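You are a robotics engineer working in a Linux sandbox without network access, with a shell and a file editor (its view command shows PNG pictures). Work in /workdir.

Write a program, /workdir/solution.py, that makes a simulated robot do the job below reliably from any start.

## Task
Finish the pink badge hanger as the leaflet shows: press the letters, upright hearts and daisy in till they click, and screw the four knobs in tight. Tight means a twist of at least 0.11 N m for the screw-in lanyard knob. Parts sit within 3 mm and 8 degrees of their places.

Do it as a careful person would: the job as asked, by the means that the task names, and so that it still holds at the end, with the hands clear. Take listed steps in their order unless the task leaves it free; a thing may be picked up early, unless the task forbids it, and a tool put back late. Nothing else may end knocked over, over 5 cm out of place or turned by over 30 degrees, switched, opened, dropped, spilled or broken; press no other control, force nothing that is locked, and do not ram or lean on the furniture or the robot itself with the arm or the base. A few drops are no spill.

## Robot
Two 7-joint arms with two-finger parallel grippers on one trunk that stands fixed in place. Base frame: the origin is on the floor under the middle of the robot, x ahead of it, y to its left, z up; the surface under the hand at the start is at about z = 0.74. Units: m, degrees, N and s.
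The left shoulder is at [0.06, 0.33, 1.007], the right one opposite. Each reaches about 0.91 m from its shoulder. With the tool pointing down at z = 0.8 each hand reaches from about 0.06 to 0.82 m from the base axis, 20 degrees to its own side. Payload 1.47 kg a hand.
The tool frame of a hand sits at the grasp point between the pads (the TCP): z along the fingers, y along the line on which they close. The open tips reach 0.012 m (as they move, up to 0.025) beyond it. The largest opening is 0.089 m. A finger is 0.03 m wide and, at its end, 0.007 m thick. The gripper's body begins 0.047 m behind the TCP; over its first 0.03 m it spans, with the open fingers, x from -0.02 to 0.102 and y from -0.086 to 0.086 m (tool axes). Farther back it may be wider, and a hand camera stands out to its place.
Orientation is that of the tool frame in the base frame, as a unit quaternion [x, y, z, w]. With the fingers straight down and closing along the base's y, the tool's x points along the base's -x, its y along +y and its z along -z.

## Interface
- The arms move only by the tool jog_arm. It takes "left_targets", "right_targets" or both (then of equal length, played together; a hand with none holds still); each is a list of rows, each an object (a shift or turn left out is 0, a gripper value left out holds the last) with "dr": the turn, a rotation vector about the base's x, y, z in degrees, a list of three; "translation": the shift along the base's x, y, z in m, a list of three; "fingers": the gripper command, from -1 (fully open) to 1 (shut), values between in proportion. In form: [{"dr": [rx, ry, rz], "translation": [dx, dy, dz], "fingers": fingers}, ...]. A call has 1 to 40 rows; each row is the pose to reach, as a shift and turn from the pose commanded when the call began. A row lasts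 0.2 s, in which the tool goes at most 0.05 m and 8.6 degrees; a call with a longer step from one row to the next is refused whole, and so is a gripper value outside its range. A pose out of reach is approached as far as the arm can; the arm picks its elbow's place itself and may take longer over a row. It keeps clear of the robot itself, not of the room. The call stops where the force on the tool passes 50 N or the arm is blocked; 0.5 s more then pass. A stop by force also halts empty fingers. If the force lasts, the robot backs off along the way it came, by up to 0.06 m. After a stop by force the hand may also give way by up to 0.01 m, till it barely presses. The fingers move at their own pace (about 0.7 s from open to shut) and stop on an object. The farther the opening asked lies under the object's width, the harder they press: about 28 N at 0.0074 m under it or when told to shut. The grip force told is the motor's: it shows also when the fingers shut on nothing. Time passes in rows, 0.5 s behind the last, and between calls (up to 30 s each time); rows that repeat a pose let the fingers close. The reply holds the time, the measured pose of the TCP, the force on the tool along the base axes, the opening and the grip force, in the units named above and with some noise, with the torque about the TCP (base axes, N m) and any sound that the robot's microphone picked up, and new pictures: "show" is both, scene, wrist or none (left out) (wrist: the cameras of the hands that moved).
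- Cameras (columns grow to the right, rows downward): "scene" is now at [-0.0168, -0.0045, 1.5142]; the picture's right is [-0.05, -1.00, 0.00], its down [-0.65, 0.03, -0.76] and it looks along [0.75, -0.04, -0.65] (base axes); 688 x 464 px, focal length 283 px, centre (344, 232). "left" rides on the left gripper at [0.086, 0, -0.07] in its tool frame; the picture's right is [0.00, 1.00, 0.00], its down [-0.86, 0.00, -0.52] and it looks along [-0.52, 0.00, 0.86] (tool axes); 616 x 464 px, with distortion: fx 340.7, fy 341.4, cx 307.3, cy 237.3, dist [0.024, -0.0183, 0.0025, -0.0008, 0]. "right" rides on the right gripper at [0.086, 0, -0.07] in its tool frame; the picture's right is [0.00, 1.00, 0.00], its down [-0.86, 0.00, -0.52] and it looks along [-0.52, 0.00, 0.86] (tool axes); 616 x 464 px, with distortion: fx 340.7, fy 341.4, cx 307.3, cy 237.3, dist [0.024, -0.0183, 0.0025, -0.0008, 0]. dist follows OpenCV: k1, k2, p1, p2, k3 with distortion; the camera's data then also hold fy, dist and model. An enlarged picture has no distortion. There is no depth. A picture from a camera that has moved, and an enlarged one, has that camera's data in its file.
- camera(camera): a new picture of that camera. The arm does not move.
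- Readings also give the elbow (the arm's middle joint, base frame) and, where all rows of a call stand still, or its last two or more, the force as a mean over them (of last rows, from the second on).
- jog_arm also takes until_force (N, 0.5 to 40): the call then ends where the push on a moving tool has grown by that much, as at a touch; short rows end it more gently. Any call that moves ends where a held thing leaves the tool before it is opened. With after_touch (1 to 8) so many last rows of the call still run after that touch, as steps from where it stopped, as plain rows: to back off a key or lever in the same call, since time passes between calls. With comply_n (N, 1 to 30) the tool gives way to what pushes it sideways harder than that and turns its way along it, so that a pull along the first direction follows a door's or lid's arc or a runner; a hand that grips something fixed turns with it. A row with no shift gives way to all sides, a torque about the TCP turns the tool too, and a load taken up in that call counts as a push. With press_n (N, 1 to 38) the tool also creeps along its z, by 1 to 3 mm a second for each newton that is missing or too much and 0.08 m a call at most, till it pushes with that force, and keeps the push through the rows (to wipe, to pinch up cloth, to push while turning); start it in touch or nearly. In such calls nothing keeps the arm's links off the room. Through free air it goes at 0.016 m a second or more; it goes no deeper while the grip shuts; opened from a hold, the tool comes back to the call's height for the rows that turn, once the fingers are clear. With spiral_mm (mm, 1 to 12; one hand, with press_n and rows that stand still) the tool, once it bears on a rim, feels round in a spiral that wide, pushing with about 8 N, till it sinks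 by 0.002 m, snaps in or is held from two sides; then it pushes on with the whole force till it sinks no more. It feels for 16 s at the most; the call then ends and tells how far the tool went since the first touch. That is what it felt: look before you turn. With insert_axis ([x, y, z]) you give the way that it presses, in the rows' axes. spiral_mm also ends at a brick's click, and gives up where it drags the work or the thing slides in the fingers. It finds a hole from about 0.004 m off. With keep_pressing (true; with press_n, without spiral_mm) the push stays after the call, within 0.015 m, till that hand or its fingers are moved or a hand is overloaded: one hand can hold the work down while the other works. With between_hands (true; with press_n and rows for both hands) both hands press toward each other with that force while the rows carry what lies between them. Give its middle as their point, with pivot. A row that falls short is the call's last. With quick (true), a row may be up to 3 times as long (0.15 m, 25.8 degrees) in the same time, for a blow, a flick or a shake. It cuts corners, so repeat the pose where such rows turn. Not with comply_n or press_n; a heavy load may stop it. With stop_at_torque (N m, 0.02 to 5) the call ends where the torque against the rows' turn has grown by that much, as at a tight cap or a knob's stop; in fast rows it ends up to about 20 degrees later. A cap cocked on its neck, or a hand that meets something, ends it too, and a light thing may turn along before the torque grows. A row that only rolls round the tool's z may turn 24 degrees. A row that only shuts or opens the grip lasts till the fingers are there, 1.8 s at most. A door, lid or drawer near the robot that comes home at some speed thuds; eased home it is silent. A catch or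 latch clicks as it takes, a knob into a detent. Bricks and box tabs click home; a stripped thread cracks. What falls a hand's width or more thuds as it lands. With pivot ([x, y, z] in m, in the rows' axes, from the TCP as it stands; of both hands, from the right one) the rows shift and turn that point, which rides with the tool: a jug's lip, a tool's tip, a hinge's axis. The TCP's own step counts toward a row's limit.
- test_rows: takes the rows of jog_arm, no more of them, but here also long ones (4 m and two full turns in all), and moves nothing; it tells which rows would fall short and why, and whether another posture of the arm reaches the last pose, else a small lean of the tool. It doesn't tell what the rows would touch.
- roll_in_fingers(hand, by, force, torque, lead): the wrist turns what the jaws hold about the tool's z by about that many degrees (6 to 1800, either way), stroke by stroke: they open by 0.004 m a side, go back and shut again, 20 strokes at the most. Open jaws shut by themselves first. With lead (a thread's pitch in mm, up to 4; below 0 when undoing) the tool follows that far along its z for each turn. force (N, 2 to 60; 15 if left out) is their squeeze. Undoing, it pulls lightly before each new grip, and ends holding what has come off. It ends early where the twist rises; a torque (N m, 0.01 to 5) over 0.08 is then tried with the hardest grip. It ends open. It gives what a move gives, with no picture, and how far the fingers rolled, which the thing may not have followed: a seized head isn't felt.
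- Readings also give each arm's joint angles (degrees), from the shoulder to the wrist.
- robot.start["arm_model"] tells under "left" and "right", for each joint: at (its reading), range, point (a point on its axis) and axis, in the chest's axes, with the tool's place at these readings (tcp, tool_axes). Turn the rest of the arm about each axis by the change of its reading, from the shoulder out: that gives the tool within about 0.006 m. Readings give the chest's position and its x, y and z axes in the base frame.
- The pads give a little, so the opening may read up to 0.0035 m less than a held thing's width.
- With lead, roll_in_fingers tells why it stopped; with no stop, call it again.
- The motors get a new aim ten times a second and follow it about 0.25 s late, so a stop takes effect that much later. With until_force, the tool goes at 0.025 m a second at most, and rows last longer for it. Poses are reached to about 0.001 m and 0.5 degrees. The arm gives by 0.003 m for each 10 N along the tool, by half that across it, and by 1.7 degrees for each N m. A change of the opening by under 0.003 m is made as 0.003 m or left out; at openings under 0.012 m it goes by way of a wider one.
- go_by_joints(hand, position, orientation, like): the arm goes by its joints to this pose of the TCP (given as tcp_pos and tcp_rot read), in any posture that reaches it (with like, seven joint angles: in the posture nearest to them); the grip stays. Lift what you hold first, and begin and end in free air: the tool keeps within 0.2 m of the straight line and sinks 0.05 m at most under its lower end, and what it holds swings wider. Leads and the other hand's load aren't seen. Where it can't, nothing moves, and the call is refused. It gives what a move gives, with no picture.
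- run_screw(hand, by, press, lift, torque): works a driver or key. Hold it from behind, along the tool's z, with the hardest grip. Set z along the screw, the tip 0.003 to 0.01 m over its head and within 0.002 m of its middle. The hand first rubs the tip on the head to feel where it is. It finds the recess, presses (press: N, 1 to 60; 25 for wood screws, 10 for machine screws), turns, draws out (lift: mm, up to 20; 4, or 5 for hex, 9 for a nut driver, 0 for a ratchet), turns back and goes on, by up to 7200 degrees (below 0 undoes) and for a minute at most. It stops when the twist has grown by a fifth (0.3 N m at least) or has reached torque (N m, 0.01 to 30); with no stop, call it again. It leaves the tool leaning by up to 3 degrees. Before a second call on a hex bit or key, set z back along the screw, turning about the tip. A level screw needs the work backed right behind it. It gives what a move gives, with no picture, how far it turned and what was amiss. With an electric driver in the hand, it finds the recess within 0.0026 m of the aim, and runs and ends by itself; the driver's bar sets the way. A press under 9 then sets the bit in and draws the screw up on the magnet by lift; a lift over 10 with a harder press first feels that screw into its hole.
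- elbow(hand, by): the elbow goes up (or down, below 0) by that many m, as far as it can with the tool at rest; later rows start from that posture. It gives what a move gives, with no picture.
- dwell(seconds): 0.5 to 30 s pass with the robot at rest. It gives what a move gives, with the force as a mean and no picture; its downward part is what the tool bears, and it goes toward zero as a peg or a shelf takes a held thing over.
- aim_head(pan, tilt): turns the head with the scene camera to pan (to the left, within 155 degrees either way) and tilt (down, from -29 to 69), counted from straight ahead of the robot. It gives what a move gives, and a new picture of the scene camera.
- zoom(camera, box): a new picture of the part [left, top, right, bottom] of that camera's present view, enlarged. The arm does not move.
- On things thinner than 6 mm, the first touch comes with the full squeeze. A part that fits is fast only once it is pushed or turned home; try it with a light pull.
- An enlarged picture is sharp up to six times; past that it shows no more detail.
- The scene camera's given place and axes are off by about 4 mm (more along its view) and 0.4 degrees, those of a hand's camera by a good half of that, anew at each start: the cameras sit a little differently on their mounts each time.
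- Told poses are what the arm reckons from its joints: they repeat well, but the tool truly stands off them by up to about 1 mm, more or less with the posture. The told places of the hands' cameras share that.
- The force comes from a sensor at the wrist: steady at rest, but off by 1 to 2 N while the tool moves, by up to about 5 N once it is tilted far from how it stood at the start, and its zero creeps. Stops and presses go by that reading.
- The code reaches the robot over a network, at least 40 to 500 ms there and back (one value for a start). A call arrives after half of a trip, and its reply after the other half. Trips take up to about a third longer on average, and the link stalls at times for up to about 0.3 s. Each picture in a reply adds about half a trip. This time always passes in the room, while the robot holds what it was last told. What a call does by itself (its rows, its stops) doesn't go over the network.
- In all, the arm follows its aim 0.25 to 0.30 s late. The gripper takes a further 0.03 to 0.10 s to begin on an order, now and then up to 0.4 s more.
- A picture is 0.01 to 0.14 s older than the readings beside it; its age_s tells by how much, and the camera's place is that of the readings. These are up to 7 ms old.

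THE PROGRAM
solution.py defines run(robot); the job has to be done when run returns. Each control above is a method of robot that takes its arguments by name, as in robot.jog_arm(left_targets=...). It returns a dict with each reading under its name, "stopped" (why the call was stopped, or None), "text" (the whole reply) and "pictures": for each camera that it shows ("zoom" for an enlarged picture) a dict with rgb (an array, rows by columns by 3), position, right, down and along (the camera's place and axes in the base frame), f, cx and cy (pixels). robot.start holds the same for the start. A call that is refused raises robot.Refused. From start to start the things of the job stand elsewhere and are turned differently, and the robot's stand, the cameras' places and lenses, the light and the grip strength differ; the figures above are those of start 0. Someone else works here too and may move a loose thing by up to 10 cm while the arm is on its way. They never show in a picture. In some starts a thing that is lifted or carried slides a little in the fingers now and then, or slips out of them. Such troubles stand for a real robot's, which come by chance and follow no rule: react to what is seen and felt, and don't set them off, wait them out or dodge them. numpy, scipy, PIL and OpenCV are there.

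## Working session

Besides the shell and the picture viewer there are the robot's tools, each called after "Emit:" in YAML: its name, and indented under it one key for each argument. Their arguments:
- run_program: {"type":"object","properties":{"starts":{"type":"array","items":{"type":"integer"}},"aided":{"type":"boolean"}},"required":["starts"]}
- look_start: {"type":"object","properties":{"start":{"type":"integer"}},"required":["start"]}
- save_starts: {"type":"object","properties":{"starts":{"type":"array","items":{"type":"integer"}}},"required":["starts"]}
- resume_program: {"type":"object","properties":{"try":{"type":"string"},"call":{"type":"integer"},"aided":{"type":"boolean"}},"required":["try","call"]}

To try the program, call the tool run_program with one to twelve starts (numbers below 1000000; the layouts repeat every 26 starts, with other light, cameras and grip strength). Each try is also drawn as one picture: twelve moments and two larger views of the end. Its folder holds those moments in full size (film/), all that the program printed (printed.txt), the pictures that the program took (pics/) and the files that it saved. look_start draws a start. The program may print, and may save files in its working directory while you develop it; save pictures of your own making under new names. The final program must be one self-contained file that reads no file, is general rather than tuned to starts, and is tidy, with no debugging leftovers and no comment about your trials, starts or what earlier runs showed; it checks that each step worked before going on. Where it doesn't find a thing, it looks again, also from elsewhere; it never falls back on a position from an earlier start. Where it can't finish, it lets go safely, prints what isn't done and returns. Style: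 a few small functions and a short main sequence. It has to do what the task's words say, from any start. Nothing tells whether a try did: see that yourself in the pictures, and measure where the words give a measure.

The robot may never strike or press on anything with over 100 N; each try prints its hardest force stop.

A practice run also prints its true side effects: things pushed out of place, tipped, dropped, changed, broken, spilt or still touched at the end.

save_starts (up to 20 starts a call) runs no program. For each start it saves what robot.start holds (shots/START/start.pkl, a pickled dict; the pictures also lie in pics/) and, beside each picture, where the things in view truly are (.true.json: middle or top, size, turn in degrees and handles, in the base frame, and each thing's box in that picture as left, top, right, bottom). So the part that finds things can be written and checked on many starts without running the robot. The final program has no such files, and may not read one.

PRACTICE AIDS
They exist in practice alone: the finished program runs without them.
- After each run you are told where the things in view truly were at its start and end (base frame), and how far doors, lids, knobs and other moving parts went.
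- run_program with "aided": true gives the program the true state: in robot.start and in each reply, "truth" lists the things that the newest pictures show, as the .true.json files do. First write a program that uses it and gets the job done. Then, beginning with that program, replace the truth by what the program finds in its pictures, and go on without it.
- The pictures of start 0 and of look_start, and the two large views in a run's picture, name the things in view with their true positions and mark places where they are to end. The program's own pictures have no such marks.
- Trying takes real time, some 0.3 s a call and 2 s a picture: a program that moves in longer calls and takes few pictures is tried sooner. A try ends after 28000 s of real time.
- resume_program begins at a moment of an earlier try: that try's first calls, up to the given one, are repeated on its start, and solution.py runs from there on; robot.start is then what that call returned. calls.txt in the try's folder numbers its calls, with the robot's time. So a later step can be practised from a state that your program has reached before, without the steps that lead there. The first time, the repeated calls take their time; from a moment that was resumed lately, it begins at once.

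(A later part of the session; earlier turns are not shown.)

```bash
cd /workdir; cat src/9b_hands.py src/9c_main.py
```

```text
# ---------------------------------------------------------------- moving a part

HOVER = 22 * MM


def over(tool, part, width):
    """The tool's pose drawn back till its fingertips are well clear of the part."""
    up = way_in(tool)
    tips = apply(tool, grid([-PAD_WIDTH / 2, PAD_WIDTH / 2], [0], [finger_tip(width)]))
    return shifted(tool, up * (np.max(outline(part) @ up) - np.min(tips @ up) + 22 * MM))


def look_down(rig, hand, part, in_hole=False):
    """The part as the hand's camera sees it now. A knob in its hole may not show on the pale plaque: it is felt later."""
    view = rig.view(hand, ball(middle(part), 0.04))
    seen = see_again(view, part)
    note("  see", part.shape.kind, hand, "share", seen.share, "moved", (middle(seen.part) - middle(part)) / MM, rotvec(seen.part.pose @ inv(part.pose)) / DEG, keep("down", view, parts=[seen.part]))  # dev
    if seen.share > 0.45:
        return seen.part
    if in_hole and part.shape.kind == "knob":
        return part
    raise Lost(f"the {part.shape.kind} isn't where it was")


def reach_for(bench, part, hand, grip, width):
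    """Brings the open fingers round the part. Gives the part as it was seen from close by."""
    rig = bench.rig
    bench.furnish()
    rig.open(hand, width + 2 * GAP)
    rig.travel(hand, over(part.pose @ grip, part, width), part.pose @ grip)
    seen = bench.grounded(look_down(rig, hand, part))
    if differs(seen, part, 6 * MM, 10 * DEG):
        raise Lost(f"the {part.shape.kind} lies differently now")
    tool = seen.pose @ grip
    up = way_in(tool)
    bench.furnish(without=part)
    if rig.line(hand, over(tool, seen, width), until_force=5) or rig.line(hand, tool, 3 * MM, until_force=5):
        note("  touched", (rig.tool(hand) - tool)[:3, 3] / MM)  # dev
        if norm((rig.tool(hand) - tool)[:3, 3]) > 3 * MM:
            raise Trouble(f"the fingers met something at the {part.shape.kind}")
        rig.shift(hand, 1.5 * MM * up)
    return seen


def pick(bench, part, hand, grip, width):
    """Takes the part up, with no more than a light pull if it is on the plaque. Gives it in the tool's frame."""
    rig = bench.rig
    seen = reach_for(bench, part, hand, grip, width)
    rig.open(hand, 0)
    held = Part(part.shape, inv(rig.tool(hand)) @ seen.pose)
    note("  shut", (rig.width(hand) - width) / MM, rig.state[hand + "_force"], "off", held.pose[:3, 3] / MM - inv(grip)[:3, 3] / MM)  # dev
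    bench.forget(part)
    rig.load[hand] = outline(held)
    on_plaque = np.all(abs((inv(bench.board) @ seen.pose)[:2, 3]) < [0.07, 0.2])
    if rig.shift(hand, 0.035 * UP, 4 * MM, until_force=4 if on_plaque else 10):
        let_go(bench, hand, held)
        raise Lost(f"the {part.shape.kind} didn't come up")
    return held


def see_held(rig, hand, held):
    """Measures how the part sits in the fingers, and tells whether it showed clearly."""
    if rig.width(hand) < 5 * MM:
        raise Lost(f"the {held.shape.kind} isn't in the fingers")
    tool = rig.tool(hand)
    part = Part(held.shape, tool @ held.pose)

    def between_pads(other):
        across = apply(inv(tool), outline(other))[:, 1]
        rolled = abs(abs(other.pose[:3, 2] @ tool[:3, 1]) - abs(part.pose[:3, 2] @ tool[:3, 1]))
        return rolled < 0.5 and min(-across.min(), across.max()) > rig.width(hand) / 2 - 3 * MM

    view = rig.view(hand, ball(middle(part), 0.04))
    seen = see_again(view, part, between_pads)
    note("  held", seen.share, "shift", (middle(seen.part) - middle(part)) @ tool[:3, :3] / MM, "turn", rotvec(seen.part.pose @ inv(part.pose)) @ tool[:3, :3] / DEG, keep("held", view, parts=[seen.part]))  # dev
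    held = Part(held.shape, inv(tool) @ seen.part.pose)
    rig.load[hand] = outline(held)
    return held, seen.share > 0.5


def approach(rig, hand, home):
    """Comes to hover over the tool's home by way of a spot from which the load doesn't hide its hole. Gives that view."""
    risen = shifted(home, HOVER * UP + 0.025 * UP)
    rig.travel(hand, shifted(risen, -0.035 * unit(home[:3, 0] * [1, 1, 0])), home)
    view = rig.view(hand)
    insist(rig.line(hand, risen, until_force=5) or rig.line(hand, shifted(home, HOVER * UP), 5 * MM, until_force=5))
    return view


def touch_down(rig, hand, home):
    """Lowers the tool toward its home from just over where pegs would land. Tells how far over it the touch came."""
    if not rig.line(hand, shifted(home, (PEG_LENGTH + 3 * MM) * UP), 4 * MM, until_force=5):
        rig.line(hand, shifted(home, -MM * UP), 0.8 * MM, until_force=3)
    note("  touch", (rig.tool(hand) - home)[:3, 3] / MM)  # dev
    return rig.tool(hand)[2, 3] - home[2, 3]


def find_thread(rig, hand, home):
    """Dabs a knob's stud down, ring by ring, till it sinks to where the thread begins. Tells whether it did."""
    highest = 0
    for radius, count in ((0, 1), (1.5 * MM, 6), (0, 1), (2.8 * MM, 12)):
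        for offset in turn(2, np.arange(count) * 2 * np.pi / count) @ [radius, 0, 0]:
            height = touch_down(rig, hand, shifted(home, offset))
            highest = max(highest, height)
            if not THREAD_START - 2 * MM < height < PEG_LENGTH + 2 * MM:
                return False
            if height < max(THREAD_START + MM, highest - 2 * MM):
                return True
    return False


def find_holes(rig, hand, home):
    """Pushes the pegs into their holes, feeling round if they land beside them. Tells whether they went in."""
    enough = np.clip(1.8 * MM - rig.room.clearance(home, rig.width(hand)), 4.5 * MM, 5.6 * MM)

    def left():
        return rig.tool(hand)[2, 3] - home[2, 3]

    if enough < touch_down(rig, hand, home) < PEG_LENGTH - 2 * MM:
        rig.line(hand, shifted(home, -MM * UP), 0.5 * MM, until_force=7)
        note("  pushed", (rig.tool(hand) - home)[:3, 3] / MM)  # dev
    if enough < left() < PEG_LENGTH + 1.2 * MM:
        rig.jog(hand, [{}] * 2, press_n=9, spiral_mm=3, insert_axis=[0, 0, -1])
        note("  spiral", (rig.tool(hand) - home)[:3, 3] / MM, rig.state["stopped"])  # dev
    return left() < enough


def insert(bench, hand, held, place, views):
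    """Sets the held part into its holes, where the views show them. Tells whether it went in."""
    rig = bench.rig
    target = Part(held.shape, sight_holes(views, apply(bench.board, plaque_holes()), place.pose))
    home = aligned(target, rig.tool(hand) @ held.pose).pose @ inv(held.pose)
    note("  holes", (target.pose - place.pose)[:3, 3] / MM)  # dev
    went_in = (find_holes if held.shape.rings else find_thread)(rig, hand, home)
    if went_in:
        bench.follow((target.pose - place.pose)[:3, 3] * [0.5, 0.5, 0])
    return went_in


def let_go(bench, hand, held):
    """Opens the fingers and draws them back. Gives the part where it was left."""
    rig = bench.rig
    part, width = Part(held.shape, rig.tool(hand) @ held.pose), rig.width(hand) + 2 * GAP + MM
    rig.open(hand, width)
    rig.load[hand] = NOTHING
    rig.line(hand, over(rig.tool(hand), part, width), 8 * MM)
    return part


def set_down(bench, hand, held, stop):
    """Lays the part on the table, or lets it go just over it where the fingers can't get lower, and looks at it."""
    rig = bench.rig
    tool = stop.pose @ inv(held.pose)
    tool = shifted(tool, UP * max(1.2 * MM - rig.room.clearance(tool, rig.width(hand)), 0.5 * MM))
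    rig.travel(hand, shifted(tool, 0.015 * UP), tool)
    rig.line(hand, tool, 2 * MM, until_force=3)
    if not bench.inspect(held.shape.family, middle(let_go(bench, hand, held))):
        raise Lost(f"the {held.shape.kind} isn't where it was laid")


def plan_push(bench, part):
    """The hand, its pose behind the part, and the way to push the part so that it is easier to take."""
    room, crowded, points = bench.furnish(without=part), bench.furnish(), outline(part)
    tips = apply(pose(DOWNWARD), grid([-PAD_WIDTH / 2, PAD_WIDTH / 2], [-7 * MM, 7 * MM], [finger_tip(0)]))
    centred, spot = middle(part) - np.c_[tips.mean(1)[:, :2], tips[..., 2].min(1) + 2 * MM], free_spot(room)

    def hardship(way):
        there = Access(room, part.shape, grips_of(part.shape), Stop("source", shifted(part.pose, way)))
        return min(there.take.min(), 20) + 100 * norm(middle(part) + way - spot)

    ways = [way for way in turn(2, np.arange(12) * np.pi / 6) @ [0.04, 0, 0]
            if room.above(points + np.linspace(way / 5, way, 5)[:, None]).min() > -2 * MM]
    for way in sorted(ways, key=hardship):
        tools = pose(DOWNWARD, centred - np.linspace(way / 4, 2 * way, 15)[:, None])
        tools = tools[np.argmax(crowded.clearance(tools, 0.0) > 0, 0), np.arange(len(DOWNWARD))]
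        free = np.minimum(crowded.clearance(tools, 0.0), room.clearance(shifted(tools, np.linspace(0 * way, way, 6)[:, None]), 0.0))
        cost = 20 * (1 + DOWNWARD[:, 2, 2]) + 4 * abs(DOWNWARD[:, :, 0] @ unit(way)) + np.where(free.min(0) > 0, 0, np.inf)
        with suppress(NoGrip):
            return *bench.rig.handiest(tools, cost), way
    raise NoGrip(f"the fingers can't get at the {part.shape.kind}")


def push(bench, part):
    """Pushes a part that no grip can get at toward the open, with the shut fingertips."""
    rig, (hand, tool, way) = bench.rig, plan_push(bench, part)
    note("DRAG", part.shape.kind, hand, way, "z", tool[:3, 2], "behind", (tool[:3, 3] - middle(part)) / MM)  # dev
    rig.travel(hand, shifted(tool, 0.05 * UP), tool, shifted(tool, way))
    rig.open(hand, 0)
    rig.line(hand, tool, 3 * MM, until_force=3)
    rig.shift(hand, way, 3 * MM, until_force=6)
    note("  dragged", (rig.tool(hand) - tool)[:3, 3] / MM, rig.state[hand + "_force"], rig.state["stopped"])  # dev
    rig.shift(hand, 0.03 * UP - way / 10, 8 * MM)
    bench.forget(part)
    bench.inspect(part.shape.family, middle(part) + way)


def leaned(part, angle):
    """The part as if it leaned toward the robot: taken so, it is in reach farther off, and the pads set it straight."""
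    R = turn(1, angle)
    return Part(part.shape, pose(R, middle(part) - R @ middle(part)) @ part.pose)


def move(bench, part, place, detour=False, whim=0):
    """Takes a part into its holes, or else to where a better grip can be had. Plans anew if it slides in the fingers."""
    rig, goal, views, misses, doubted = bench.rig, Stop("place", place.pose), [], 0, False
    dump("plan%03d" % rig.state["clock"], bench, part=(part.shape.kind, part.pose), place=place.pose)  # dev
    for assumed in (part, leaned(part, -12 * DEG)):
        with suppress(NoGrip):
            hand, grip, width, stop = plan_move(bench.furnish(without=part), assumed, goal, detour, whim)
            break
    else:
        return push(bench, part)
    note("LEANED") if assumed is not part else None  # dev
    note("MOVE", part.shape.kind, hand, "to", stop.role, "pick z", (part.pose @ grip)[:3, 2], "put z", (stop.pose @ grip)[:3, 2], "w", width / MM)  # dev
    held, planned = pick(bench, part, hand, inv(part.pose) @ assumed.pose @ grip, width), Part(part.shape, inv(grip))
    for _ in range(10):
        held, clear = see_held(rig, hand, held)
        if misses == 2 or differs(held, planned, 4 * MM, 6 * DEG):
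            planned, stop = held, plan_onward(rig.room, hand, held, rig.width(hand), goal, detour or misses >= 2)
        if stop.role == "table":
            return set_down(bench, hand, held, stop)
        hover = shifted(stop.pose, HOVER * UP)
        if differs(Part(held.shape, hover), Part(held.shape, rig.tool(hand) @ held.pose), 8 * MM, 8 * DEG):
            views = [approach(rig, hand, stop.pose @ inv(held.pose))]
        elif not clear and not doubted:
            doubted = True
            rig.travel(hand, shifted(hover @ inv(held.pose), np.array([-0.13, 0, 0.06])))
        elif insert(bench, hand, held, stop, views + [rig.view(hand)]):
            return bench.record(look_down(rig, hand, let_go(bench, hand, held), in_hole=True))
        else:
            misses += 1
            rig.shift(hand, 0.035 * UP, 4 * MM)
    raise Trouble(f"the {part.shape.kind} wouldn't go in")


# ---------------------------------------------------------------- fastening a part

def is_seated(part, place, turn_allowed=np.pi):
    """Whether the part stands in the place's holes, turned by no more than is allowed."""
    T = inv(place.pose) @ aligned(part, place.pose).pose
    height, lean = (THREAD_START + 3 * MM, 15 * DEG) if part.shape.kind == "knob" else (5.5 * MM, 8 * DEG)
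    note("  seat?", T[:3, 3] / MM, "lean", np.arccos(T[2, 2]) / DEG, "twist", twist(T) / DEG) if norm(T[:3, 3]) < 0.02 else None  # dev
    return norm(T[:2, 3]) < 8 * MM and T[2, 3] < height and T[2, 2] > np.cos(lean) and abs(twist(T)) < turn_allowed


def from_above(rig, place, part, yaws, height):
    """The handiest hand, and its pose straight over the part in its place, at one of these turns and that high."""
    foot = np.r_[part.pose[:2, 3], place.pose[2, 3]]
    tools = pose(place.pose[:3, :3] @ turn(2, yaws) @ turn(0, np.pi), foot + height * UP)
    return rig.handiest(tools)


def feel_top(rig, place, part):
    """Sets the fingertips on a part, over its pegs. Gives the hand, and how far the part stands over its home."""
    span = np.ptp(part.shape.pegs, axis=0)
    width = max(norm(span) - 7 * MM, 0)
    yaws = np.arctan2(span[1], span[0]) + np.array([0.5, -0.5]) * np.pi if span.any() else np.arange(8) * np.pi / 4
    hand, tool = from_above(rig, place, part, yaws, part.shape.points[:, 2].max() + finger_tip(width))
    rig.travel(hand, shifted(tool, 0.028 * UP))
    rig.open(hand, width)
    if not rig.line(hand, shifted(tool, -6 * MM * UP), 2 * MM, until_force=3):
        raise Lost(f"the {part.shape.kind} isn't in its place")
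    note("  fingertips at", (rig.tool(hand) - tool)[:3, 3] / MM, hand)  # dev
    return hand, rig.tool(hand)[2, 3] - tool[2, 3]


def press_home(rig, place, part, clicks):
    """Presses on the part till that many clicks have been heard in all. Tells whether they have."""
    hand, _ = feel_top(rig, place, part)
    for force in (24, 31, 37):
        rig.press(hand, force)
        note("  pressed", force, rig.state[hand + "_force"], rig.state.get("heard"))  # dev
        if rig.clicks() >= clicks:
            break
    rig.press(hand, 1)
    rig.shift(hand, 0.03 * UP, 8 * MM)
    return rig.clicks() >= clicks


def grip_knob(rig, place, knob):
    """Shuts the fingers on the knob's head from straight above. Gives the hand and the knob as it stands in it."""
    width = 2 * KNOB_PROFILE[5][0] * MM
    height = knob.pose[2, 3] - place.pose[2, 3] + 25 * MM + finger_tip(width)
    hand, tool = from_above(rig, place, knob, np.arange(8) * np.pi / 4, height)
    rig.open(hand, width + 4 * GAP)
    rig.travel(hand, over(tool, knob, width))
    seen = look_down(rig, hand, knob, in_hole=True)
    tool = shifted(tool, (seen.pose - knob.pose)[:3, 3])
    if (not is_seated(seen, place) or rig.line(hand, over(tool, seen, width), until_force=5)
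            or rig.line(hand, tool, 3 * MM, until_force=5)):
        raise Trouble("the fingers don't get round the knob")
    rig.open(hand, 0)
    note("  knob gripped", rig.width(hand) / MM, rig.state[hand + "_force"])  # dev
    if rig.width(hand) < width - 5 * MM:
        raise Lost("the knob isn't in its place")
    return hand, Part(knob.shape, inv(tool) @ seen.pose)


def screw_home(bench, place, knob):
    """Rolls the knob down till the twist says that it is tight, and feels whether it is down on the plaque."""
    rig = bench.rig
    hand, held = grip_knob(rig, place, knob)
    for _ in range(5):
        stopped = rig.call("roll_in_fingers", hand=hand, by=1080, lead=THREAD_PITCH / MM, torque=TIGHT)
        note("  rolled", rig.state.get("fingers rolled"), stopped, rig.state[hand + "_force"], rig.state.get("heard"))  # dev
        tight = "rose to the torque" in str(stopped) and rig.state["fingers rolled"] < 20
        if tight or "nothing" in str(stopped):
            break
    knob = Part(knob.shape, pose(place.pose[:3, :3], let_go(bench, hand, held).pose[:3, 3]))
    hand, height = feel_top(rig, place, knob)
    rig.shift(hand, 0.03 * UP, 8 * MM)
    if height > 3 * MM and tight:
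        hand, held = grip_knob(rig, place, Part(knob.shape, shifted(place.pose, height * UP)))
        rig.call("roll_in_fingers", hand=hand, by=-1080, lead=-THREAD_PITCH / MM)
        let_go(bench, hand, held)
    if height > 3 * MM or not tight:
        raise Trouble("the knob isn't down tight")


# ---------------------------------------------------------------- the job

def free_hands(bench):
    """Lays down what a hand still holds and lifts the hands clear. Gives the point under a hand that held something."""
    rig, point = bench.rig, None
    for hand in set(SIDE) - rig.parked:
        if len(rig.load[hand]):
            if rig.width(hand) > 5 * MM:
                spot = free_spot(rig.room)
                rig.shift(hand, max(0.015 - rig.headroom(hand, rig.tool(hand)), 0) * UP, until_force=5)
                rig.shift(hand, (spot - apply(rig.tool(hand), rig.load[hand]).mean(0)) * [1, 1, 0], until_force=5)
                rig.shift(hand, (spot - rig.tool(hand)[:3, 3]) * UP, 5 * MM, until_force=3)
            point = np.r_[apply(rig.tool(hand), rig.load[hand]).mean(0)[:2], bench.board[2, 3] - 0.01]
            rig.open(hand, rig.width(hand) + 2 * GAP)
            rig.load[hand] = NOTHING
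        if rig.headroom(hand, rig.tool(hand)) < 0:
            rig.shift(hand, 0.04 * way_in(rig.tool(hand)), 8 * MM)
    return point


def recover(bench, part, trouble):
    """Frees the hands and finds out what has become of the part."""
    with suppress(Trouble):
        point = free_hands(bench)
        bench.furnish()
        bench.forget(part)
        found = bench.inspect(part.shape.family, middle(part) if point is None else point)
        if not found and point is None and not isinstance(trouble, Lost):
            bench.record(part)
    with suppress(Trouble):
        if bench.missing(part.shape.family):
            bench.survey()


def clear_away(bench, part):
    """Lays a part that is in the way aside."""
    move(bench, part, next(place for place in bench.places() if place.shape is part.shape), detour=True)


def install(bench, place):
    """Brings a part to the place and fastens it, looking again after each mishap. Tells whether that worked."""
    clicks, mishaps, hemmed_in, stuck = bench.rig.clicks() + 1, 0, False, False
    for tries in range(MOST_TRIES):
        part = bench.find(place)
        if part is None:
            break
        blockers = [other for other in bench.loose if other is not part
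                    and min(gap(other, place), gap(other, part) if hemmed_in else 1) < (0.05 if hemmed_in else 0.015)]
        try:
            if blockers:
                part, hemmed_in = blockers[RANDOM.integers(len(blockers))], False
                clear_away(bench, part)
            elif stuck or not is_seated(part, place, (3 + tries / 4) * DEG):
                stuck = False
                move(bench, part, place, whim=2 * mishaps + max(tries - 3, 0))
            elif place.shape.kind == "knob":
                screw_home(bench, place, part)
                return True
            elif press_home(bench.rig, place, part, clicks):
                return True
            else:
                stuck = True
                raise Trouble("no click was heard")
        except Trouble as trouble:
            print(f"{place.shape.kind}: {trouble}; looking again")
            note("TROUBLE", trouble)  # dev
            mishaps, hemmed_in = mishaps + 1, isinstance(trouble, NoGrip)
            recover(bench, part, trouble)
    return False


def mend(bench):
    """Presses the parts anew, the latest first, as long as one has been heard to pop out. Tells whether none is out."""
    rig, pressed = bench.rig, [part for part in bench.fixed if part.shape.rings]

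    def all_in():
        return rig.clicks() - rig.heard.count("pop") >= len(pressed)

    for part in reversed(pressed):
        if not all_in():
            press_home(rig, part, part, rig.clicks() + 1)
    return all_in()


def run(robot):
    rig, undone = Rig(robot), [kind for kind, _, _ in PLACES]
    try:
        bench = Bench(rig)
        for place in bench.places():
            if install(bench, place):
                note("=== DONE", place.shape.kind)  # dev
                bench.record(place, fixed=True)
                undone.remove(place.shape.kind)
        if not mend(bench):
            undone.append("a part that has popped out")
        rig.park(*SIDE)
    except Trouble as trouble:
        print("Stopped:", trouble)
    print("Not done: " + ", ".join(undone) if undone else "All parts have clicked in and all knobs are tight.")
    note("END", undone, rig.heard, "cpu", __import__("time").process_time(), "rss", __import__("resource").getrusage(0).ru_maxrss // 1000)  # dev
```

```bash
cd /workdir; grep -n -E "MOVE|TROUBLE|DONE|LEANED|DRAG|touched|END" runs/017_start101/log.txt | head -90
```

```text
44:[122 262s] MOVE B right to place pick z [ 0.01 -0.   -1.  ] put z [ 0.  0. -1.] w 51.60
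56:[149 325s] === DONE B
59:[149 325s] LEANED
60:[149 325s] MOVE A right to table pick z [-0.    0.07 -1.  ] put z [-0.45  0.77 -0.45] w 22.00
62:[156 351s]   touched [-4.88  0.3  29.35]
63:[156 351s] TROUBLE the fingers met something at the A
69:[168 374s] LEANED
70:[168 374s] MOVE A right to table pick z [-0.    0.07 -1.  ] put z [-0.45  0.77 -0.45] w 22.00
72:[175 405s]   touched [-4.01 -0.19 29.46]
73:[175 405s] TROUBLE the fingers met something at the A
79:[186 425s] LEANED
80:[186 425s] MOVE A right to table pick z [-0.    0.06 -1.  ] put z [-0.45  0.77 -0.45] w 22.00
82:[193 453s]   touched [-4.18 -0.22 29.37]
83:[193 453s] TROUBLE the fingers met something at the A
89:[205 475s] LEANED
90:[205 475s] MOVE A right to table pick z [ 0.01 -0.44 -0.9 ] put z [-0.7  -0.17 -0.7 ] w 22.00
92:[212 508s]   touched [-5.21  0.12 30.68]
93:[212 508s] TROUBLE the fingers met something at the A
99:[223 529s] LEANED
100:[223 529s] MOVE A right to table pick z [ 0.01 -0.28 -0.96] put z [-0.66 -0.34 -0.66] w 22.00
102:[230 558s]   touched [-4.9   0.18 29.31]
103:[230 558s] TROUBLE the fingers met something at the A
109:[241 578s] LEANED
110:[241 578s] MOVE A right to table pick z [ 0.01 -0.28 -0.96] put z [-0.66 -0.34 -0.66] w 22.00
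112:[248 607s]   touched [-5.48 -0.84 29.69]
113:[248 607s] TROUBLE the fingers met something at the A
119:[259 627s] LEANED
120:[259 627s] MOVE A right to table pick z [ 0.   -0.11 -0.99] put z [-0.61 -0.5  -0.61] w 22.00
122:[266 660s]   touched [-4.97 -0.36 28.38]
123:[266 660s] TROUBLE the fingers met something at the A
137:[298 732s] LEANED
138:[298 732s] MOVE A right to table pick z [ 0.01 -0.28 -0.96] put z [-0.66 -0.34 -0.66] w 22.00
140:[305 764s]   touched [-4.51  0.27 29.02]
141:[305 764s] TROUBLE the fingers met something at the A
147:[317 788s] LEANED
148:[317 788s] MOVE A right to table pick z [-0.01  0.06 -1.  ] put z [-0.45  0.77 -0.45] w 22.00
150:[324 818s]   touched [-2.71  0.13 29.35]
151:[324 818s] TROUBLE the fingers met something at the A
157:[335 837s] LEANED
158:[335 837s] MOVE A right to table pick z [-0.    0.06 -1.  ] put z [-0.45  0.77 -0.45] w 22.00
160:[342 868s]   touched [-4.42 -0.7  29.62]
161:[342 868s] TROUBLE the fingers met something at the A
167:[353 890s] LEANED
168:[353 890s] MOVE A right to table pick z [ 0.   -0.11 -0.99] put z [-0.61 -0.5  -0.61] w 22.00
170:[360 922s]   touched [-2.73  0.07 28.48]
171:[360 922s] TROUBLE the fingers met something at the A
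177:[371 943s] LEANED
178:[371 943s] MOVE A right to table pick z [-0.    0.07 -1.  ] put z [-0.45  0.77 -0.45] w 22.00
180:[378 973s]   touched [-2.41  0.06 29.26]
181:[378 973s] TROUBLE the fingers met something at the A
187:[393 999s] MOVE A right to table pick z [ 0.34  0.03 -0.94] put z [-0.29  0.57 -0.77] w 56.18
195:[417 1068s] MOVE A left to table pick z [-0.13 -0.85 -0.51] put z [-0.5   0.02 -0.87] w 56.18
204:[444 1144s] MOVE A left to table pick z [-0.1   0.68 -0.72] put z [-0.7  -0.17 -0.7 ] w 22.00
212:[470 1214s] MOVE A left to table pick z [-0.05 -0.27 -0.96] put z [-0.34 -0.66 -0.66] w 22.00
220:[496 1287s] MOVE D right to place pick z [-0.03  0.09 -1.  ] put z [-0.   -0.17 -0.98] w 51.40
233:[529 1358s] === DONE D
235:[529 1358s] MOVE G right to place pick z [ 0.18 -0.17 -0.97] put z [-0.21 -0.27 -0.94] w 52.17
248:[558 1438s] === DONE G
250:[558 1438s] MOVE E right to place pick z [ 0.14  0.01 -0.99] put z [ 0.  0. -1.] w 51.60
262:[586 1499s] === DONE E
264:[586 1499s] MOVE S right to place pick z [ 0.1   0.25 -0.96] put z [ 0. -0. -1.] w 50.92
276:[614 1561s] === DONE S
278:[614 1561s] MOVE heart left to place pick z [ 0.24 -0.7  -0.68] put z [-0.12 -0.12 -0.98] w 26.02
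292:[646 1634s] === DONE heart
294:[646 1634s] MOVE heart right to place pick z [-0.63 -0.06 -0.77] put z [-0. -0. -1.] w 29.32
306:[676 1701s] === DONE heart
308:[676 1701s] MOVE daisy left to place pick z [ 0.02 -0.35 -0.94] put z [-0.25 -0.59 -0.77] w 30.25
321:[708 1784s] === DONE daisy
323:[708 1784s] MOVE knob left to place pick z [ 0.1  -0.8  -0.59] put z [-0.   -0.5  -0.87] w 25.00
347:[761 2036s] === DONE knob
349:[761 2036s] MOVE knob right to place pick z [ 0.33  0.52 -0.79] put z [ 0.    0.77 -0.64] w 25.00
372:[814 2157s] MOVE knob right to place pick z [ 0.25 -0.29 -0.92] put z [ 0.    0.94 -0.34] w 25.00
390:[856 2395s] === DONE knob
392:[856 2395s] MOVE knob right to place pick z [ 0.08  0.38 -0.92] put z [ 0.    0.94 -0.34] w 25.00
410:[896 2628s] === DONE knob
412:[896 2628s] MOVE knob left to place pick z [ 0.55  0.41 -0.73] put z [ 0.17 -0.62 -0.77] w 25.00
430:[938 2874s] === DONE knob
431:[940 2878s] END ['A'] snapthudsnapsnapsnapsnapsnapsnapsnap cpu 345.23 rss 247
```

```bash
cd /workdir; cat src/1_head.py src/5_arm.py src/6_plan.py
```

```text
"""Finishes the badge hanger: presses in the letters, hearts and daisy, then screws in the four knobs.

Each part is found with the cameras by fitting its shape to the picture's edges. A grip is planned that lets it go
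straight into its holes; where there is none, it is set down in a better pose and taken anew.
Poses are 4 x 4 matrices, lengths are in metres and angles in radians unless said otherwise.
"""
from collections import namedtuple
from contextlib import suppress
from functools import cached_property, lru_cache, partial
from itertools import islice
from types import SimpleNamespace

import sys; sys.path.insert(0, '/workdir/dev')  # dev
from devlog import trace, note, keep, dump  # dev
import cv2
import numpy as np
from numpy.linalg import inv, norm
from scipy import ndimage, sparse
from scipy.optimize import least_squares
from scipy.spatial import ConvexHull, KDTree
from scipy.spatial.transform import Rotation

cv2.setNumThreads(1)
MM = 0.001
DEG = np.pi / 180
UP = np.array([0.0, 0.0, 1.0])
NOTHING = np.zeros((0, 3))
RANDOM = np.random.default_rng(0)

# The kit, in mm. The board's frame lies in the middle of the plaque's face: x to the letters' tops, y left, z up.
LETTERS = ("B", "A", "D", "G", "E", "S")
THICKNESS, PEG_LENGTH, THREAD_START, THREAD_PITCH = 13 * MM, 9 * MM, 6 * MM, 1 * MM
TIGHT = 0.17  # N m: safely over the 0.11 that is asked for
MOST_TRIES = 16
THIN_PEG, THICK_PEG = [(0, -9), (1.7, -9), (2.5, -7.5), (2.5, 0)], [(0, -9), (1.9, -9), (2.95, -7.5), (2.95, 0)]
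KNOB_PROFILE = [(0, 0), (9, 0), (9, 2.9), (5.8, 8.1), (5.5, 24), (12.5, 29), (12.5, 40), (9.1, 43.5), (0, 43.5)]
PEG_OFFSET = {"B": (12, 0), "A": (0, 11.2), "D": (12, 0), "G": (20, 0), "E": (12, 0), "S": (20, 0)}
PLACES = [("B", 28.5, 140.4), ("A", 20.5, 76.45), ("D", 28.5, 39.45), ("G", 28.5, -25.5), ("E", 28.5, -64.5),
          ("S", 28.5, -127.5), ("heart", 28.5, 172), ("heart", 28.5, -172), ("daisy", -35.5, 0),
          ("knob", -35.5, 140), ("knob", -35.5, 65), ("knob", -35.5, -65), ("knob", -35.5, -140)]
# The work board's blocks as (x from, x to, y from, y to, top), each mirrored to the other side.
BLOCKS = [(-115, 205, 0, 400, -19), (78, 90, 0, 156, -11), (-90, -78, 0, 156, -11), (-20, 20, 226, 238, -11),
          (-65, 165, 255, 395, -7.7), (130, 161, 0, 130, -7.5),
          (-77, 77, 0, 190, 0), (-62, 62, 0, 197, 0), (-49, 49, 0, 209, 0), (-38, 38, 0, 218, 0), (-24, 24, 0, 225, 0)]
TABLE, WALL, LEFT_END, DECK = -28, -610, 605, 58  # no part stands as high as the deck
LEAFLET = (239, -197, 227, 263, 0.567)  # its foot's x, y from, y to, its height and how it leans back
PLAQUE_HEIGHT = 0.74 - TABLE * MM


class Trouble(Exception):
    """A step didn't work out."""


class NoGrip(Trouble):
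    """The fingers can't get at a part."""


class Lost(Trouble):
    """A part isn't where it was thought to be."""


# ---------------------------------------------------------------- the arms and the room

SIDE = {"left": 1.0, "right": -1.0}
LIMITS = np.array([[-175, -116, -175, -3, -175, -95, -175], [175, 118, 175, 181, 175, 178, 175]]) * DEG
UPPER_ARM, FOREARM, HAND = np.array([[52.5, 0, 293], [-77.5, 0, 342.5], [-76, 0, 246.8]]) * MM
CAMERA, CAMERA_AXIS = np.array([0.086, 0, -0.07]), unit(np.array([-0.52, 0, 0.86]))
FULL_OPENING, PAD_WIDTH, GAP, WRIST_RADIUS = 88.8 * MM, 30 * MM, 3 * MM, 112 * MM


def downward_turns():
    """Orientations of the tool that point straight down or lean to any side."""
    yaw, lean, side = grid(np.arange(0, 360, 30), [0, 15, 31, 45], np.arange(0, 360, 45)).T * DEG
    return (turn(2, yaw) @ turn(0, np.pi) @ turn(2, side) @ turn(1, lean) @ turn(2, -side))[(lean > 0) | (side == 0)]


DOWNWARD = downward_turns()


def shoulder(hand):
    return np.array([0.06, 0.33 * SIDE[hand], 1.007])


def forward(hand, q):
    """The tool's pose, the elbow and the wrist for joint angles."""
    q = np.moveaxis(q * [-SIDE[hand], 1, -SIDE[hand], 1, -SIDE[hand], 1, -SIDE[hand]], -1, 0)
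    upper = turn(2, q[0]) @ turn(1, q[1]) @ turn(2, q[2])
    fore = upper @ turn(1, q[3])
    last = fore @ turn(2, q[4]) @ turn(1, q[5])
    elbow = shoulder(hand) + upper @ UPPER_ARM
    wrist = elbow + fore @ FOREARM
    return pose(last @ turn(2, q[6] + np.pi), wrist + last @ HAND), elbow, wrist


def postures(hand, T, room, step=6, reserve=1):
    """Joint angles for tool poses, by steps of the last joint, and how awkward each is (infinite if it won't do).

    The reserve keeps farther from all limits, so that a planned pose can still be corrected.
    """
    s, q7 = -SIDE[hand], np.tile(np.arange(-164, 165, step), 2) * DEG
    last = T[..., None, :3, :3] @ turn(2, -s * q7 - np.pi)
    wrist = T[..., None, :3, 3] - last @ HAND
    reach, a, b = wrist - shoulder(hand), norm(UPPER_ARM), norm(FOREARM)
    q4 = np.arccos(np.clip((np.sum(reach ** 2, -1) - a * a - b * b) / (2 * a * b), -1, 1))
    q4 += np.arctan2(*UPPER_ARM[::2]) - np.arctan2(*FOREARM[::2])
    x4, _, z4 = np.moveaxis(FOREARM + UPPER_ARM @ turn(1, q4), -1, 0)
    x6, y6, z6 = np.moveaxis(np.einsum("...ji,...j->...i", last, reach), -1, 0)
    cosine = z4 / np.hypot(x6, z6)
    q6 = np.repeat([1, -1], len(q7) // 2) * np.arccos(np.clip(cosine, -1, 1)) - np.arctan2(x6, z6)
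    q5 = np.arctan2(0, x4) - np.arctan2(y6, x6 * np.cos(q6) + z6 * np.sin(q6))
    upper = last @ turn(1, -q6) @ turn(2, -q5) @ turn(1, -q4)
    lean = np.where(upper[..., 0, 2] - upper[..., 2, 0] < 0, -1, 1)
    q1 = np.arctan2(lean * upper[..., 1, 2], lean * upper[..., 0, 2])
    q3 = np.arctan2(lean * upper[..., 2, 1], -lean * upper[..., 2, 0])
    q2 = lean * np.arccos(np.clip(upper[..., 2, 2], -1, 1))
    q = (np.stack([s * q1, q2, s * q3, q4, s * q5, q6, q7 + 0 * q1], -1) + np.pi) % (2 * np.pi) - np.pi
    elbow = shoulder(hand) + upper @ UPPER_ARM
    spare = np.minimum(q - LIMITS[0], LIMITS[1] - q).min(-1)
    stretch, leeway = norm(reach, axis=-1), room.leeway(hand, elbow, wrist)
    cost = 3 * (1.3 - elbow[..., 2]) + 0.3 * q[..., 4] ** 2 + 3 * np.maximum(0.45 - spare, 0)
    cost += 2 * np.clip(0.35 - q[..., 5], 0, 0.7) + 40 * np.maximum(stretch - 0.61, 0)
    good = (spare > (6 + 6 * reserve) * DEG) & (stretch < 0.646 - 0.009 * reserve) & (leeway > 0.02 * reserve - 0.012)
    return q, np.where(good & (abs(cosine) < 1), cost, np.inf)


def way_in(tool):
    """The most upward direction in which the pads slide clear of what is between them."""
    return unit(UP - tool[..., 2, 1, None] * tool[..., :3, 1])


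def reach_cost(hand, T, room):
    """How awkward it is to be at these tool poses and to rise from them."""
    risen = shifted(T, 0.045 * way_in(T) + 0.075 * UP)
    free = room.clearance(shifted(risen, np.array([0.01, -0.02, 0])), 0.05) > 0
    return np.where(free, postures(hand, np.array([T, risen]), room)[1].mean(0).min(-1), np.inf)


def finger_tip(width):
    """How far the fingers reach beyond the TCP at an opening."""
    return np.sqrt((56.4 * MM) ** 2 - ((width - 17 * MM) / 2) ** 2) - 31 * MM


def gripper_model():
    """Points on the gripper as rows of (x, y, z, y's share of the opening, z's share of the tip, room to keep)."""
    pad = np.vstack([grid(np.linspace(-15, 15, 5), [0, 10], [0]), grid([-15, 15], [0, 10], [-7, -15, -26, -39])])
    finger = np.vstack([grid([-8, 8], [16], [-9, -22]), grid([-13, 13], [20], [-36, -48])])
    linkage = grid([-15, 15], [52], [-38, -60])
    body = np.vstack([grid([-25, 25], [0, 18, 36, 50], [-47]), grid([-38, 38], [0, 25, 50], [-75, -150]),
                      grid([-58], [0, 25], [-82, -120]), [(55, 13, -62), (75, 13, -62), (100, 13, -65), (111, 13, -78),
                                                          (111, 13, -98)], grid([-45, 45], [45], [-200, -290])])
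    half = np.vstack([np.c_[points * MM, np.tile(rest, (len(points), 1))] for points, rest in (
        (pad, (0.5, 1, 0)), (finger, (0.5, 1, 2 * MM)), (linkage, (0.44, 0, 4 * MM)), (body, (0, 0, 7 * MM)))])
    return np.vstack([half, half * [1, -1, 1, -1, 1, 1]])


GRIPPER = gripper_model()


def gripper_points(T, width):
    """The gripper at these poses, as it holds that width or opens by the gap, lowered by the room to keep."""
    width = np.asarray(width)[..., None]
    points = np.stack(np.broadcast_arrays(GRIPPER[:, 0], GRIPPER[:, 1] + GRIPPER[:, 3] * width,
                                          GRIPPER[:, 2] + GRIPPER[:, 4] * finger_tip(width)), -1)
    return apply(T, points) - GRIPPER[:, 5:] * UP


class Room:
    """The heights of the table, the board and the parts, all grown sideways by a margin."""
    CORNER, SIZE, MARGIN = np.array([0.0, -1.0]), (1100, 1900), np.array([-1.5, 1.5])

    def __init__(self, board, parts):
        self.board, self.wall, self.deck = board, board[1, 3] + WALL * MM, board[2, 3] + DECK * MM
        self.map = np.full(self.SIZE, board[2, 3] + TABLE * MM, np.float32)
        foot, right, left, height, lean = LEAFLET
        blocks = [(x0, x1, *sorted((y0 * s, y1 * s)), top) for x0, x1, y0, y1, top in BLOCKS for s in (1, -1)]
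        blocks += [(foot - 7 + h * lean - min(h / 4, 20), 600, right - 10, left + 10, TABLE + h + 5) for h in range(0, height, 5)]
        blocks += [(-600, 600, LEFT_END + 20, 1200, 140), (-600, 600, -1200, WALL + 10, 2000)]
        for x0, x1, y0, y1, top in blocks:
            corners = grid([x0, x1] + self.MARGIN, [y0, y1] + self.MARGIN, [0])[[0, 1, 3, 2]] * MM
            cv2.fillConvexPoly(self.map, self.cells(apply(board, corners))[:, ::-1].copy(), board[2, 3] + top * MM)
        for part in parts:
            points = apply(part.pose, part.shape.surface)
            for (row, column), z in zip(self.cells(points).tolist(), points[:, 2]):
                patch = self.map[max(row - 3, 0):row + 4, max(column - 3, 0):column + 4]
                np.maximum(patch, z, out=patch)

    def cells(self, points):
        return ((points[..., :2] - self.CORNER) / MM + 0.5).astype(np.int32)

    def above(self, points):
        """How high the points are over what lies under them."""
        return points[..., 2] - looked_up(self.map, self.cells(points))

    @cached_property
    def wrist_floor(self):
        """The lowest that the wrist's middle may come, cm by cm."""
        spread = np.hypot(*np.mgrid[-11:12, -11:12]) * 0.01
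        cap = np.sqrt(np.maximum(WRIST_RADIUS ** 2 - spread ** 2, 0))
        coarse = self.map.reshape(self.SIZE[0] // 10, 10, -1, 10).max((1, 3))
        return ndimage.grey_dilation(coarse, footprint=spread < WRIST_RADIUS, structure=cap)

    def clearance(self, T, width):
        """The height to spare under the gripper at these poses."""
        return self.above(gripper_points(T, width)).min(-1)

    def leeway(self, hand, elbow, wrist):
        """By how much elbow and wrist keep off the wall, the table, the trunk and the other arm's side."""
        floor = looked_up(self.wrist_floor, self.cells(wrist) // 10)
        return np.min([elbow[..., 1] - self.wall - 0.155, elbow[..., 1] * SIDE[hand] - 0.12, elbow[..., 2] - 1.0,
                       wrist[..., 1] - self.wall - 0.12, wrist[..., 1] * SIDE[hand] + 0.19, wrist[..., 0] - 0.2,
                       wrist[..., 2] - floor], 0)


# ---------------------------------------------------------------- planning grips and stops on the way

Stop = namedtuple("Stop", "role pose")  # role: "place" on the plaque, or "table" for taking the part anew
REGRIP_COST = 6.0
MOST_DROP = {"source": 0.8 * MM, "place": 3.6 * MM, "table": 12 * MM}  # how much too high a part may be let go


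class Grips:
    """Ways to pinch a shape across its outline or by its faces: tool poses in its frame, by orientation and by offset."""
    PITCHES = np.arange(-180, 180, 10) * DEG
    OFFSETS = grid(np.linspace(-10, 10, 9), [0], [-3, -1.5, 0, 1.5, 3, 5, 8, 11]) * MM

    def __init__(self, shape):
        if shape.rings:
            rim, levels = shape.points[shape.is_body & (shape.points[:, 2] == 0)], np.linspace(0, THICKNESS, 7)
            rim = np.vstack([rim, np.c_[shape.rings[0], 0 * shape.rings[0][:, 0]]])
        else:
            (radius, low), (_, high) = np.array(KNOB_PROFILE[5:7]) * MM
            rim, levels = grid([-2.5 * MM, 0, 2.5 * MM], [-radius, radius], [0]), np.linspace(low, high, 7)
        patch = np.linspace(-3, 3, 3) * MM
        ends = grid(patch, [0], [shape.points[:, 2].min(), shape.points[:, 2].max()])
        ways = [self.across(ends @ frame, patch, frame) for frame in turn(0, np.array([90, -90]) * DEG)]
        angles = np.arange(0, 360 / shape.symmetry, 7.5 if shape.family == "letter" else 11.25) * DEG
        ways += [self.across(rim @ frame, levels, frame) for frame in turn(2, angles)]
        self.pose, self.width, self.cost, self.lever = (np.concatenate(column) for column in zip(*ways))
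        useful = np.isfinite(self.cost).any(1)
        for name, column in vars(self).items():
            setattr(self, name, column[useful])

    def across(self, rim, levels, frame):
        """The grips that close along the frame's y: their poses, widths, weakness and lever on the pegs."""
        low, high = rim[:, 1].min(), rim[:, 1].max()
        sides = [rim[abs(rim[:, 1] - y) < 0.3 * MM, 0] for y in (low, high)]
        centre = np.array([np.mean([(x.min(), x.max()) for x in sides]), (low + high) / 2, levels.mean()])
        R = turn(1, self.PITCHES + np.pi)
        tips = centre + self.OFFSETS @ R.transpose(0, 2, 1)
        holds, starts, ends = [], [], []
        for x in sides:
            touch = (grid(x, [0], levels) - tips[:, :, None]) @ R[:, None]
            depth = np.minimum(PAD_WIDTH / 2 - abs(touch[..., 0]), -touch[..., 2]).reshape(tips.shape[:2] + (len(x), -1))
            holds.append(np.clip(depth.max(2) / (4 * MM), 0, 1).mean(-1))
            starts.append(np.where(depth.max(3) > MM, x, 1).min(-1))
            ends.append(np.where(depth.max(3) > MM, x, -1).max(-1))
        hold, start, end = np.min(holds, 0), np.max(starts, 0), np.min(ends, 0)
        skew = np.maximum(start - end, 0) / (high - low)
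        breadth = np.max(np.subtract(ends, starts), 0).clip(0)
        cost = 1.5 / np.maximum(hold, 0.01) + 15 * skew + 1.5 / (1 + breadth / (5 * MM)) + 40 * abs(self.OFFSETS[:, 0])
        poses = pose(frame) @ pose(R[:, None], tips - R[:, None, :, 2] * finger_tip(high - low))
        return (np.float32(poses), np.full(hold.shape, high - low), np.where((hold > 0.2) & (skew < 0.16), cost, np.inf),
                abs(start + end) / 2)


grips_of = lru_cache(None)(Grips)


@lru_cache(None)
def laying_poses(shape):
    """Poses for letting go of the shape on the level z = 0: steady ones, and those from which a flat one tips face up."""
    centre = shape.corner + np.argwhere(shape.solid).mean(0) * shape.CELL
    hull = ConvexHull(shape.points - centre)
    corners, found = hull.points[hull.vertices], []

    def leaning(sides, leans):
        return turn(2, np.array(sides) * DEG)[:, None] @ turn(1, np.array(leans) * DEG) @ UP

    def height(up):
        return np.max(-up @ corners.T, -1)

    def is_steady(up):
        return height(leaning(range(0, 360, 20), (7, 14, 21)) @ facing(up).T).min() > height(up) * (1 if shape.rings else 0.99)

    def tips_face_up(side):
        return np.diff(height(leaning(range(side - 30, side + 31, 5), (45, 55)))).min() > 0.3 * MM

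    steady = filter(is_steady, -hull.equations[np.argsort(-hull.equations[:, 3]), :3])
    sides = filter(tips_face_up, range(0, 360, 30)) if shape.family in ("letter", "daisy") else []
    for up in [*steady, *(leaning([side], [45])[0, 0] for side in sides)]:
        useful = up[2] > 0.7 or abs(up[2]) < 0.2
        if useful and all(np.max(shape.twins[:, :3, :3] @ up @ T[2, :3]) < 0.95 for T in found):
            found.append(pose(facing(up).T, height(up) * UP - centre @ facing(up)))
    return found


def free_spot(room):
    """The freest spot on the table that both arms reach well."""
    spots = grid([0.35, 0.32, 0.38], [0, 0.04, -0.04, 0.08, -0.08, 0.12, -0.12], [room.board[2, 3] + TABLE * MM])
    around = grid(np.arange(-70, 71, 5), np.arange(-70, 71, 5), [1]) * MM
    return spots[np.sum((room.above(spots[:, None] + around) < 0) / np.sum(around ** 2, 1), 1).argmin()]


def pose_costs(room, grips, T, drop):
    """The cost of each grip with each hand on a part at pose T, and the height to spare there and on the way in."""
    cost = np.full((2,) + grips.cost.shape, np.inf, np.float32)
    slope, sideways = -grips.pose[:, 0, :3, 2] @ T[2, :3], abs(grips.pose[:, 0, :3, 1] @ T[2, :3])
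    downward = (slope > np.cos(72 * DEG)) & (sideways < np.sin(48 * DEG))
    spare = np.where(np.isfinite(grips.cost) & downward[:, None], np.inf, -np.inf)
    for back in (0, 8 * MM, 18 * MM):
        pending = np.argwhere((spare > -drop) & ((sideways[:, None] > 0.15) | (back == 0)))
        for k in map(tuple, np.array_split(pending.T, len(pending) // 800 + 1, 1)):
            tools = T @ grips.pose[k]
            spare[k] = np.minimum(spare[k], room.clearance(shifted(tools, back * way_in(tools)), grips.width[k]))
    i = np.flatnonzero(spare.max(1) > -drop)
    tight = np.where(spare[i] > -drop, 0.4 * np.maximum(2.5 - spare[i] / MM, 0), np.inf)
    tools = T @ grips.pose[i, (tight + grips.cost[i]).argmin(1)]
    for h, hand in enumerate(SIDE):
        cost[h, i] = (reach_cost(hand, tools, room) + 4 * (1 - slope[i]) + 3 * sideways[i] ** 2)[:, None] + tight
    return cost, spare


class Access:
    """What it costs, by hand and grip, to bring a part to a stop and to take it from there.

    A heart has one round peg, so it may go into its hole at any turn and be set upright with a second grip.
    """

    def __init__(self, room, shape, grips, stop):
        any_turn = stop.role == "place" and shape.kind == "heart"
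        self.stop, self.twins = stop, pose(turn(2, np.arange(12) * np.pi / 6)) if any_turn else shape.twins
        drop = MOST_DROP[stop.role]
        costs, spare = map(np.array, zip(*(pose_costs(room, grips, stop.pose @ twin, drop) for twin in self.twins)))
        if stop.role == "place":
            costs += 0.2 * grips.lever / MM + 4 * (1 + grips.pose[..., 2, 2]) + np.clip(-spare[:, None] / MM, 0, 9)
            costs[1:] += 2 * REGRIP_COST * any_turn
        self.bring, self.twin = costs.min(0), costs.argmin(0)
        self.take = np.where(spare[:, None] > -MOST_DROP["source"], costs, np.inf).min(0) + grips.cost

    def best(self, take, onward=0):
        """The least cost of getting here and onward, with the (hand, orientation, offset) and the stop that it is for."""
        total = take + self.bring + onward
        choice = np.unravel_index(total.argmin(), total.shape)
        return total[choice], choice, Stop(self.stop.role, self.stop.pose @ self.twins[self.twin[choice]])


def table_options(room, shape, grips, take, place, whim):
    """The best way to each stop on the table. Where no grip leads on to the place, the more upright is the better."""
    spot, last = free_spot(room), Access(room, shape, grips_of(shape), place)
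    for T in laying_poses(shape) if np.isfinite(last.bring).any() else []:
        for yaw in np.arange(0, 360, {"heart": 30, "knob": 45}.get(shape.kind, 90)) * DEG:
            stop = Stop("table", pose(turn(2, yaw), spot) @ T)
            way = Access(room, shape, grips_of(shape), stop)
            onward = REGRIP_COST + min(last.best(way.take)[0], 45 - 15 * T[2, 2]) + RANDOM.uniform(0, whim)
            yield (way if grips is grips_of(shape) else Access(room, shape, grips, stop)).best(take, onward)


def best_stop(room, shape, grips, take, place, detour, whim=0):
    """The (hand, orientation, offset) among the grips, and the stop for it, that lead to the place most easily."""
    options = [] if detour else [Access(room, shape, grips, place).best(take)]
    if np.isfinite(take).any() and (detour or options[0][0] > take.min() + REGRIP_COST + 6):
        options += table_options(room, shape, grips, take, place, whim)
    cost, choice, stop = min(options, key=lambda option: option[0], default=(np.inf, None, place))
    note("  best stop", stop.role, cost, stop.pose[:3, 3], stop.pose[2, 2])  # dev
    if not np.isfinite(cost):
        raise NoGrip(f"no grip will do for the {shape.kind}")
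    return choice, stop


def plan_move(room, part, place, detour, whim):
    """The hand, its pose and opening on the part, and the stop to take it to. With a whim, other grips get a chance."""
    grips = grips_of(part.shape)
    source = Access(room, part.shape, grips, Stop("source", part.pose))
    take = source.take + RANDOM.uniform(0, whim, source.take.shape[:2] + (1,))
    choice, stop = best_stop(room, part.shape, grips, take, place, detour, whim)
    grip = source.twins[source.twin[choice]] @ grips.pose[choice[1:]]
    stop = Stop(stop.role, stop.pose @ grips.pose[choice[1:]] @ inv(grip))
    return list(SIDE)[choice[0]], grip, grips.width[choice[1:]], stop


def plan_onward(room, hand, held, width, place, detour):
    """The best stop for a part as it now sits in the hand."""
    grip = SimpleNamespace(pose=inv(held.pose)[None, None], width=np.full((1, 1), width), cost=np.zeros((1, 1)), lever=0)
    take = np.where(np.array(list(SIDE)) == hand, 0, np.inf)[:, None, None]
    return best_stop(room, held.shape, grip, take, place, detour)[1]
```

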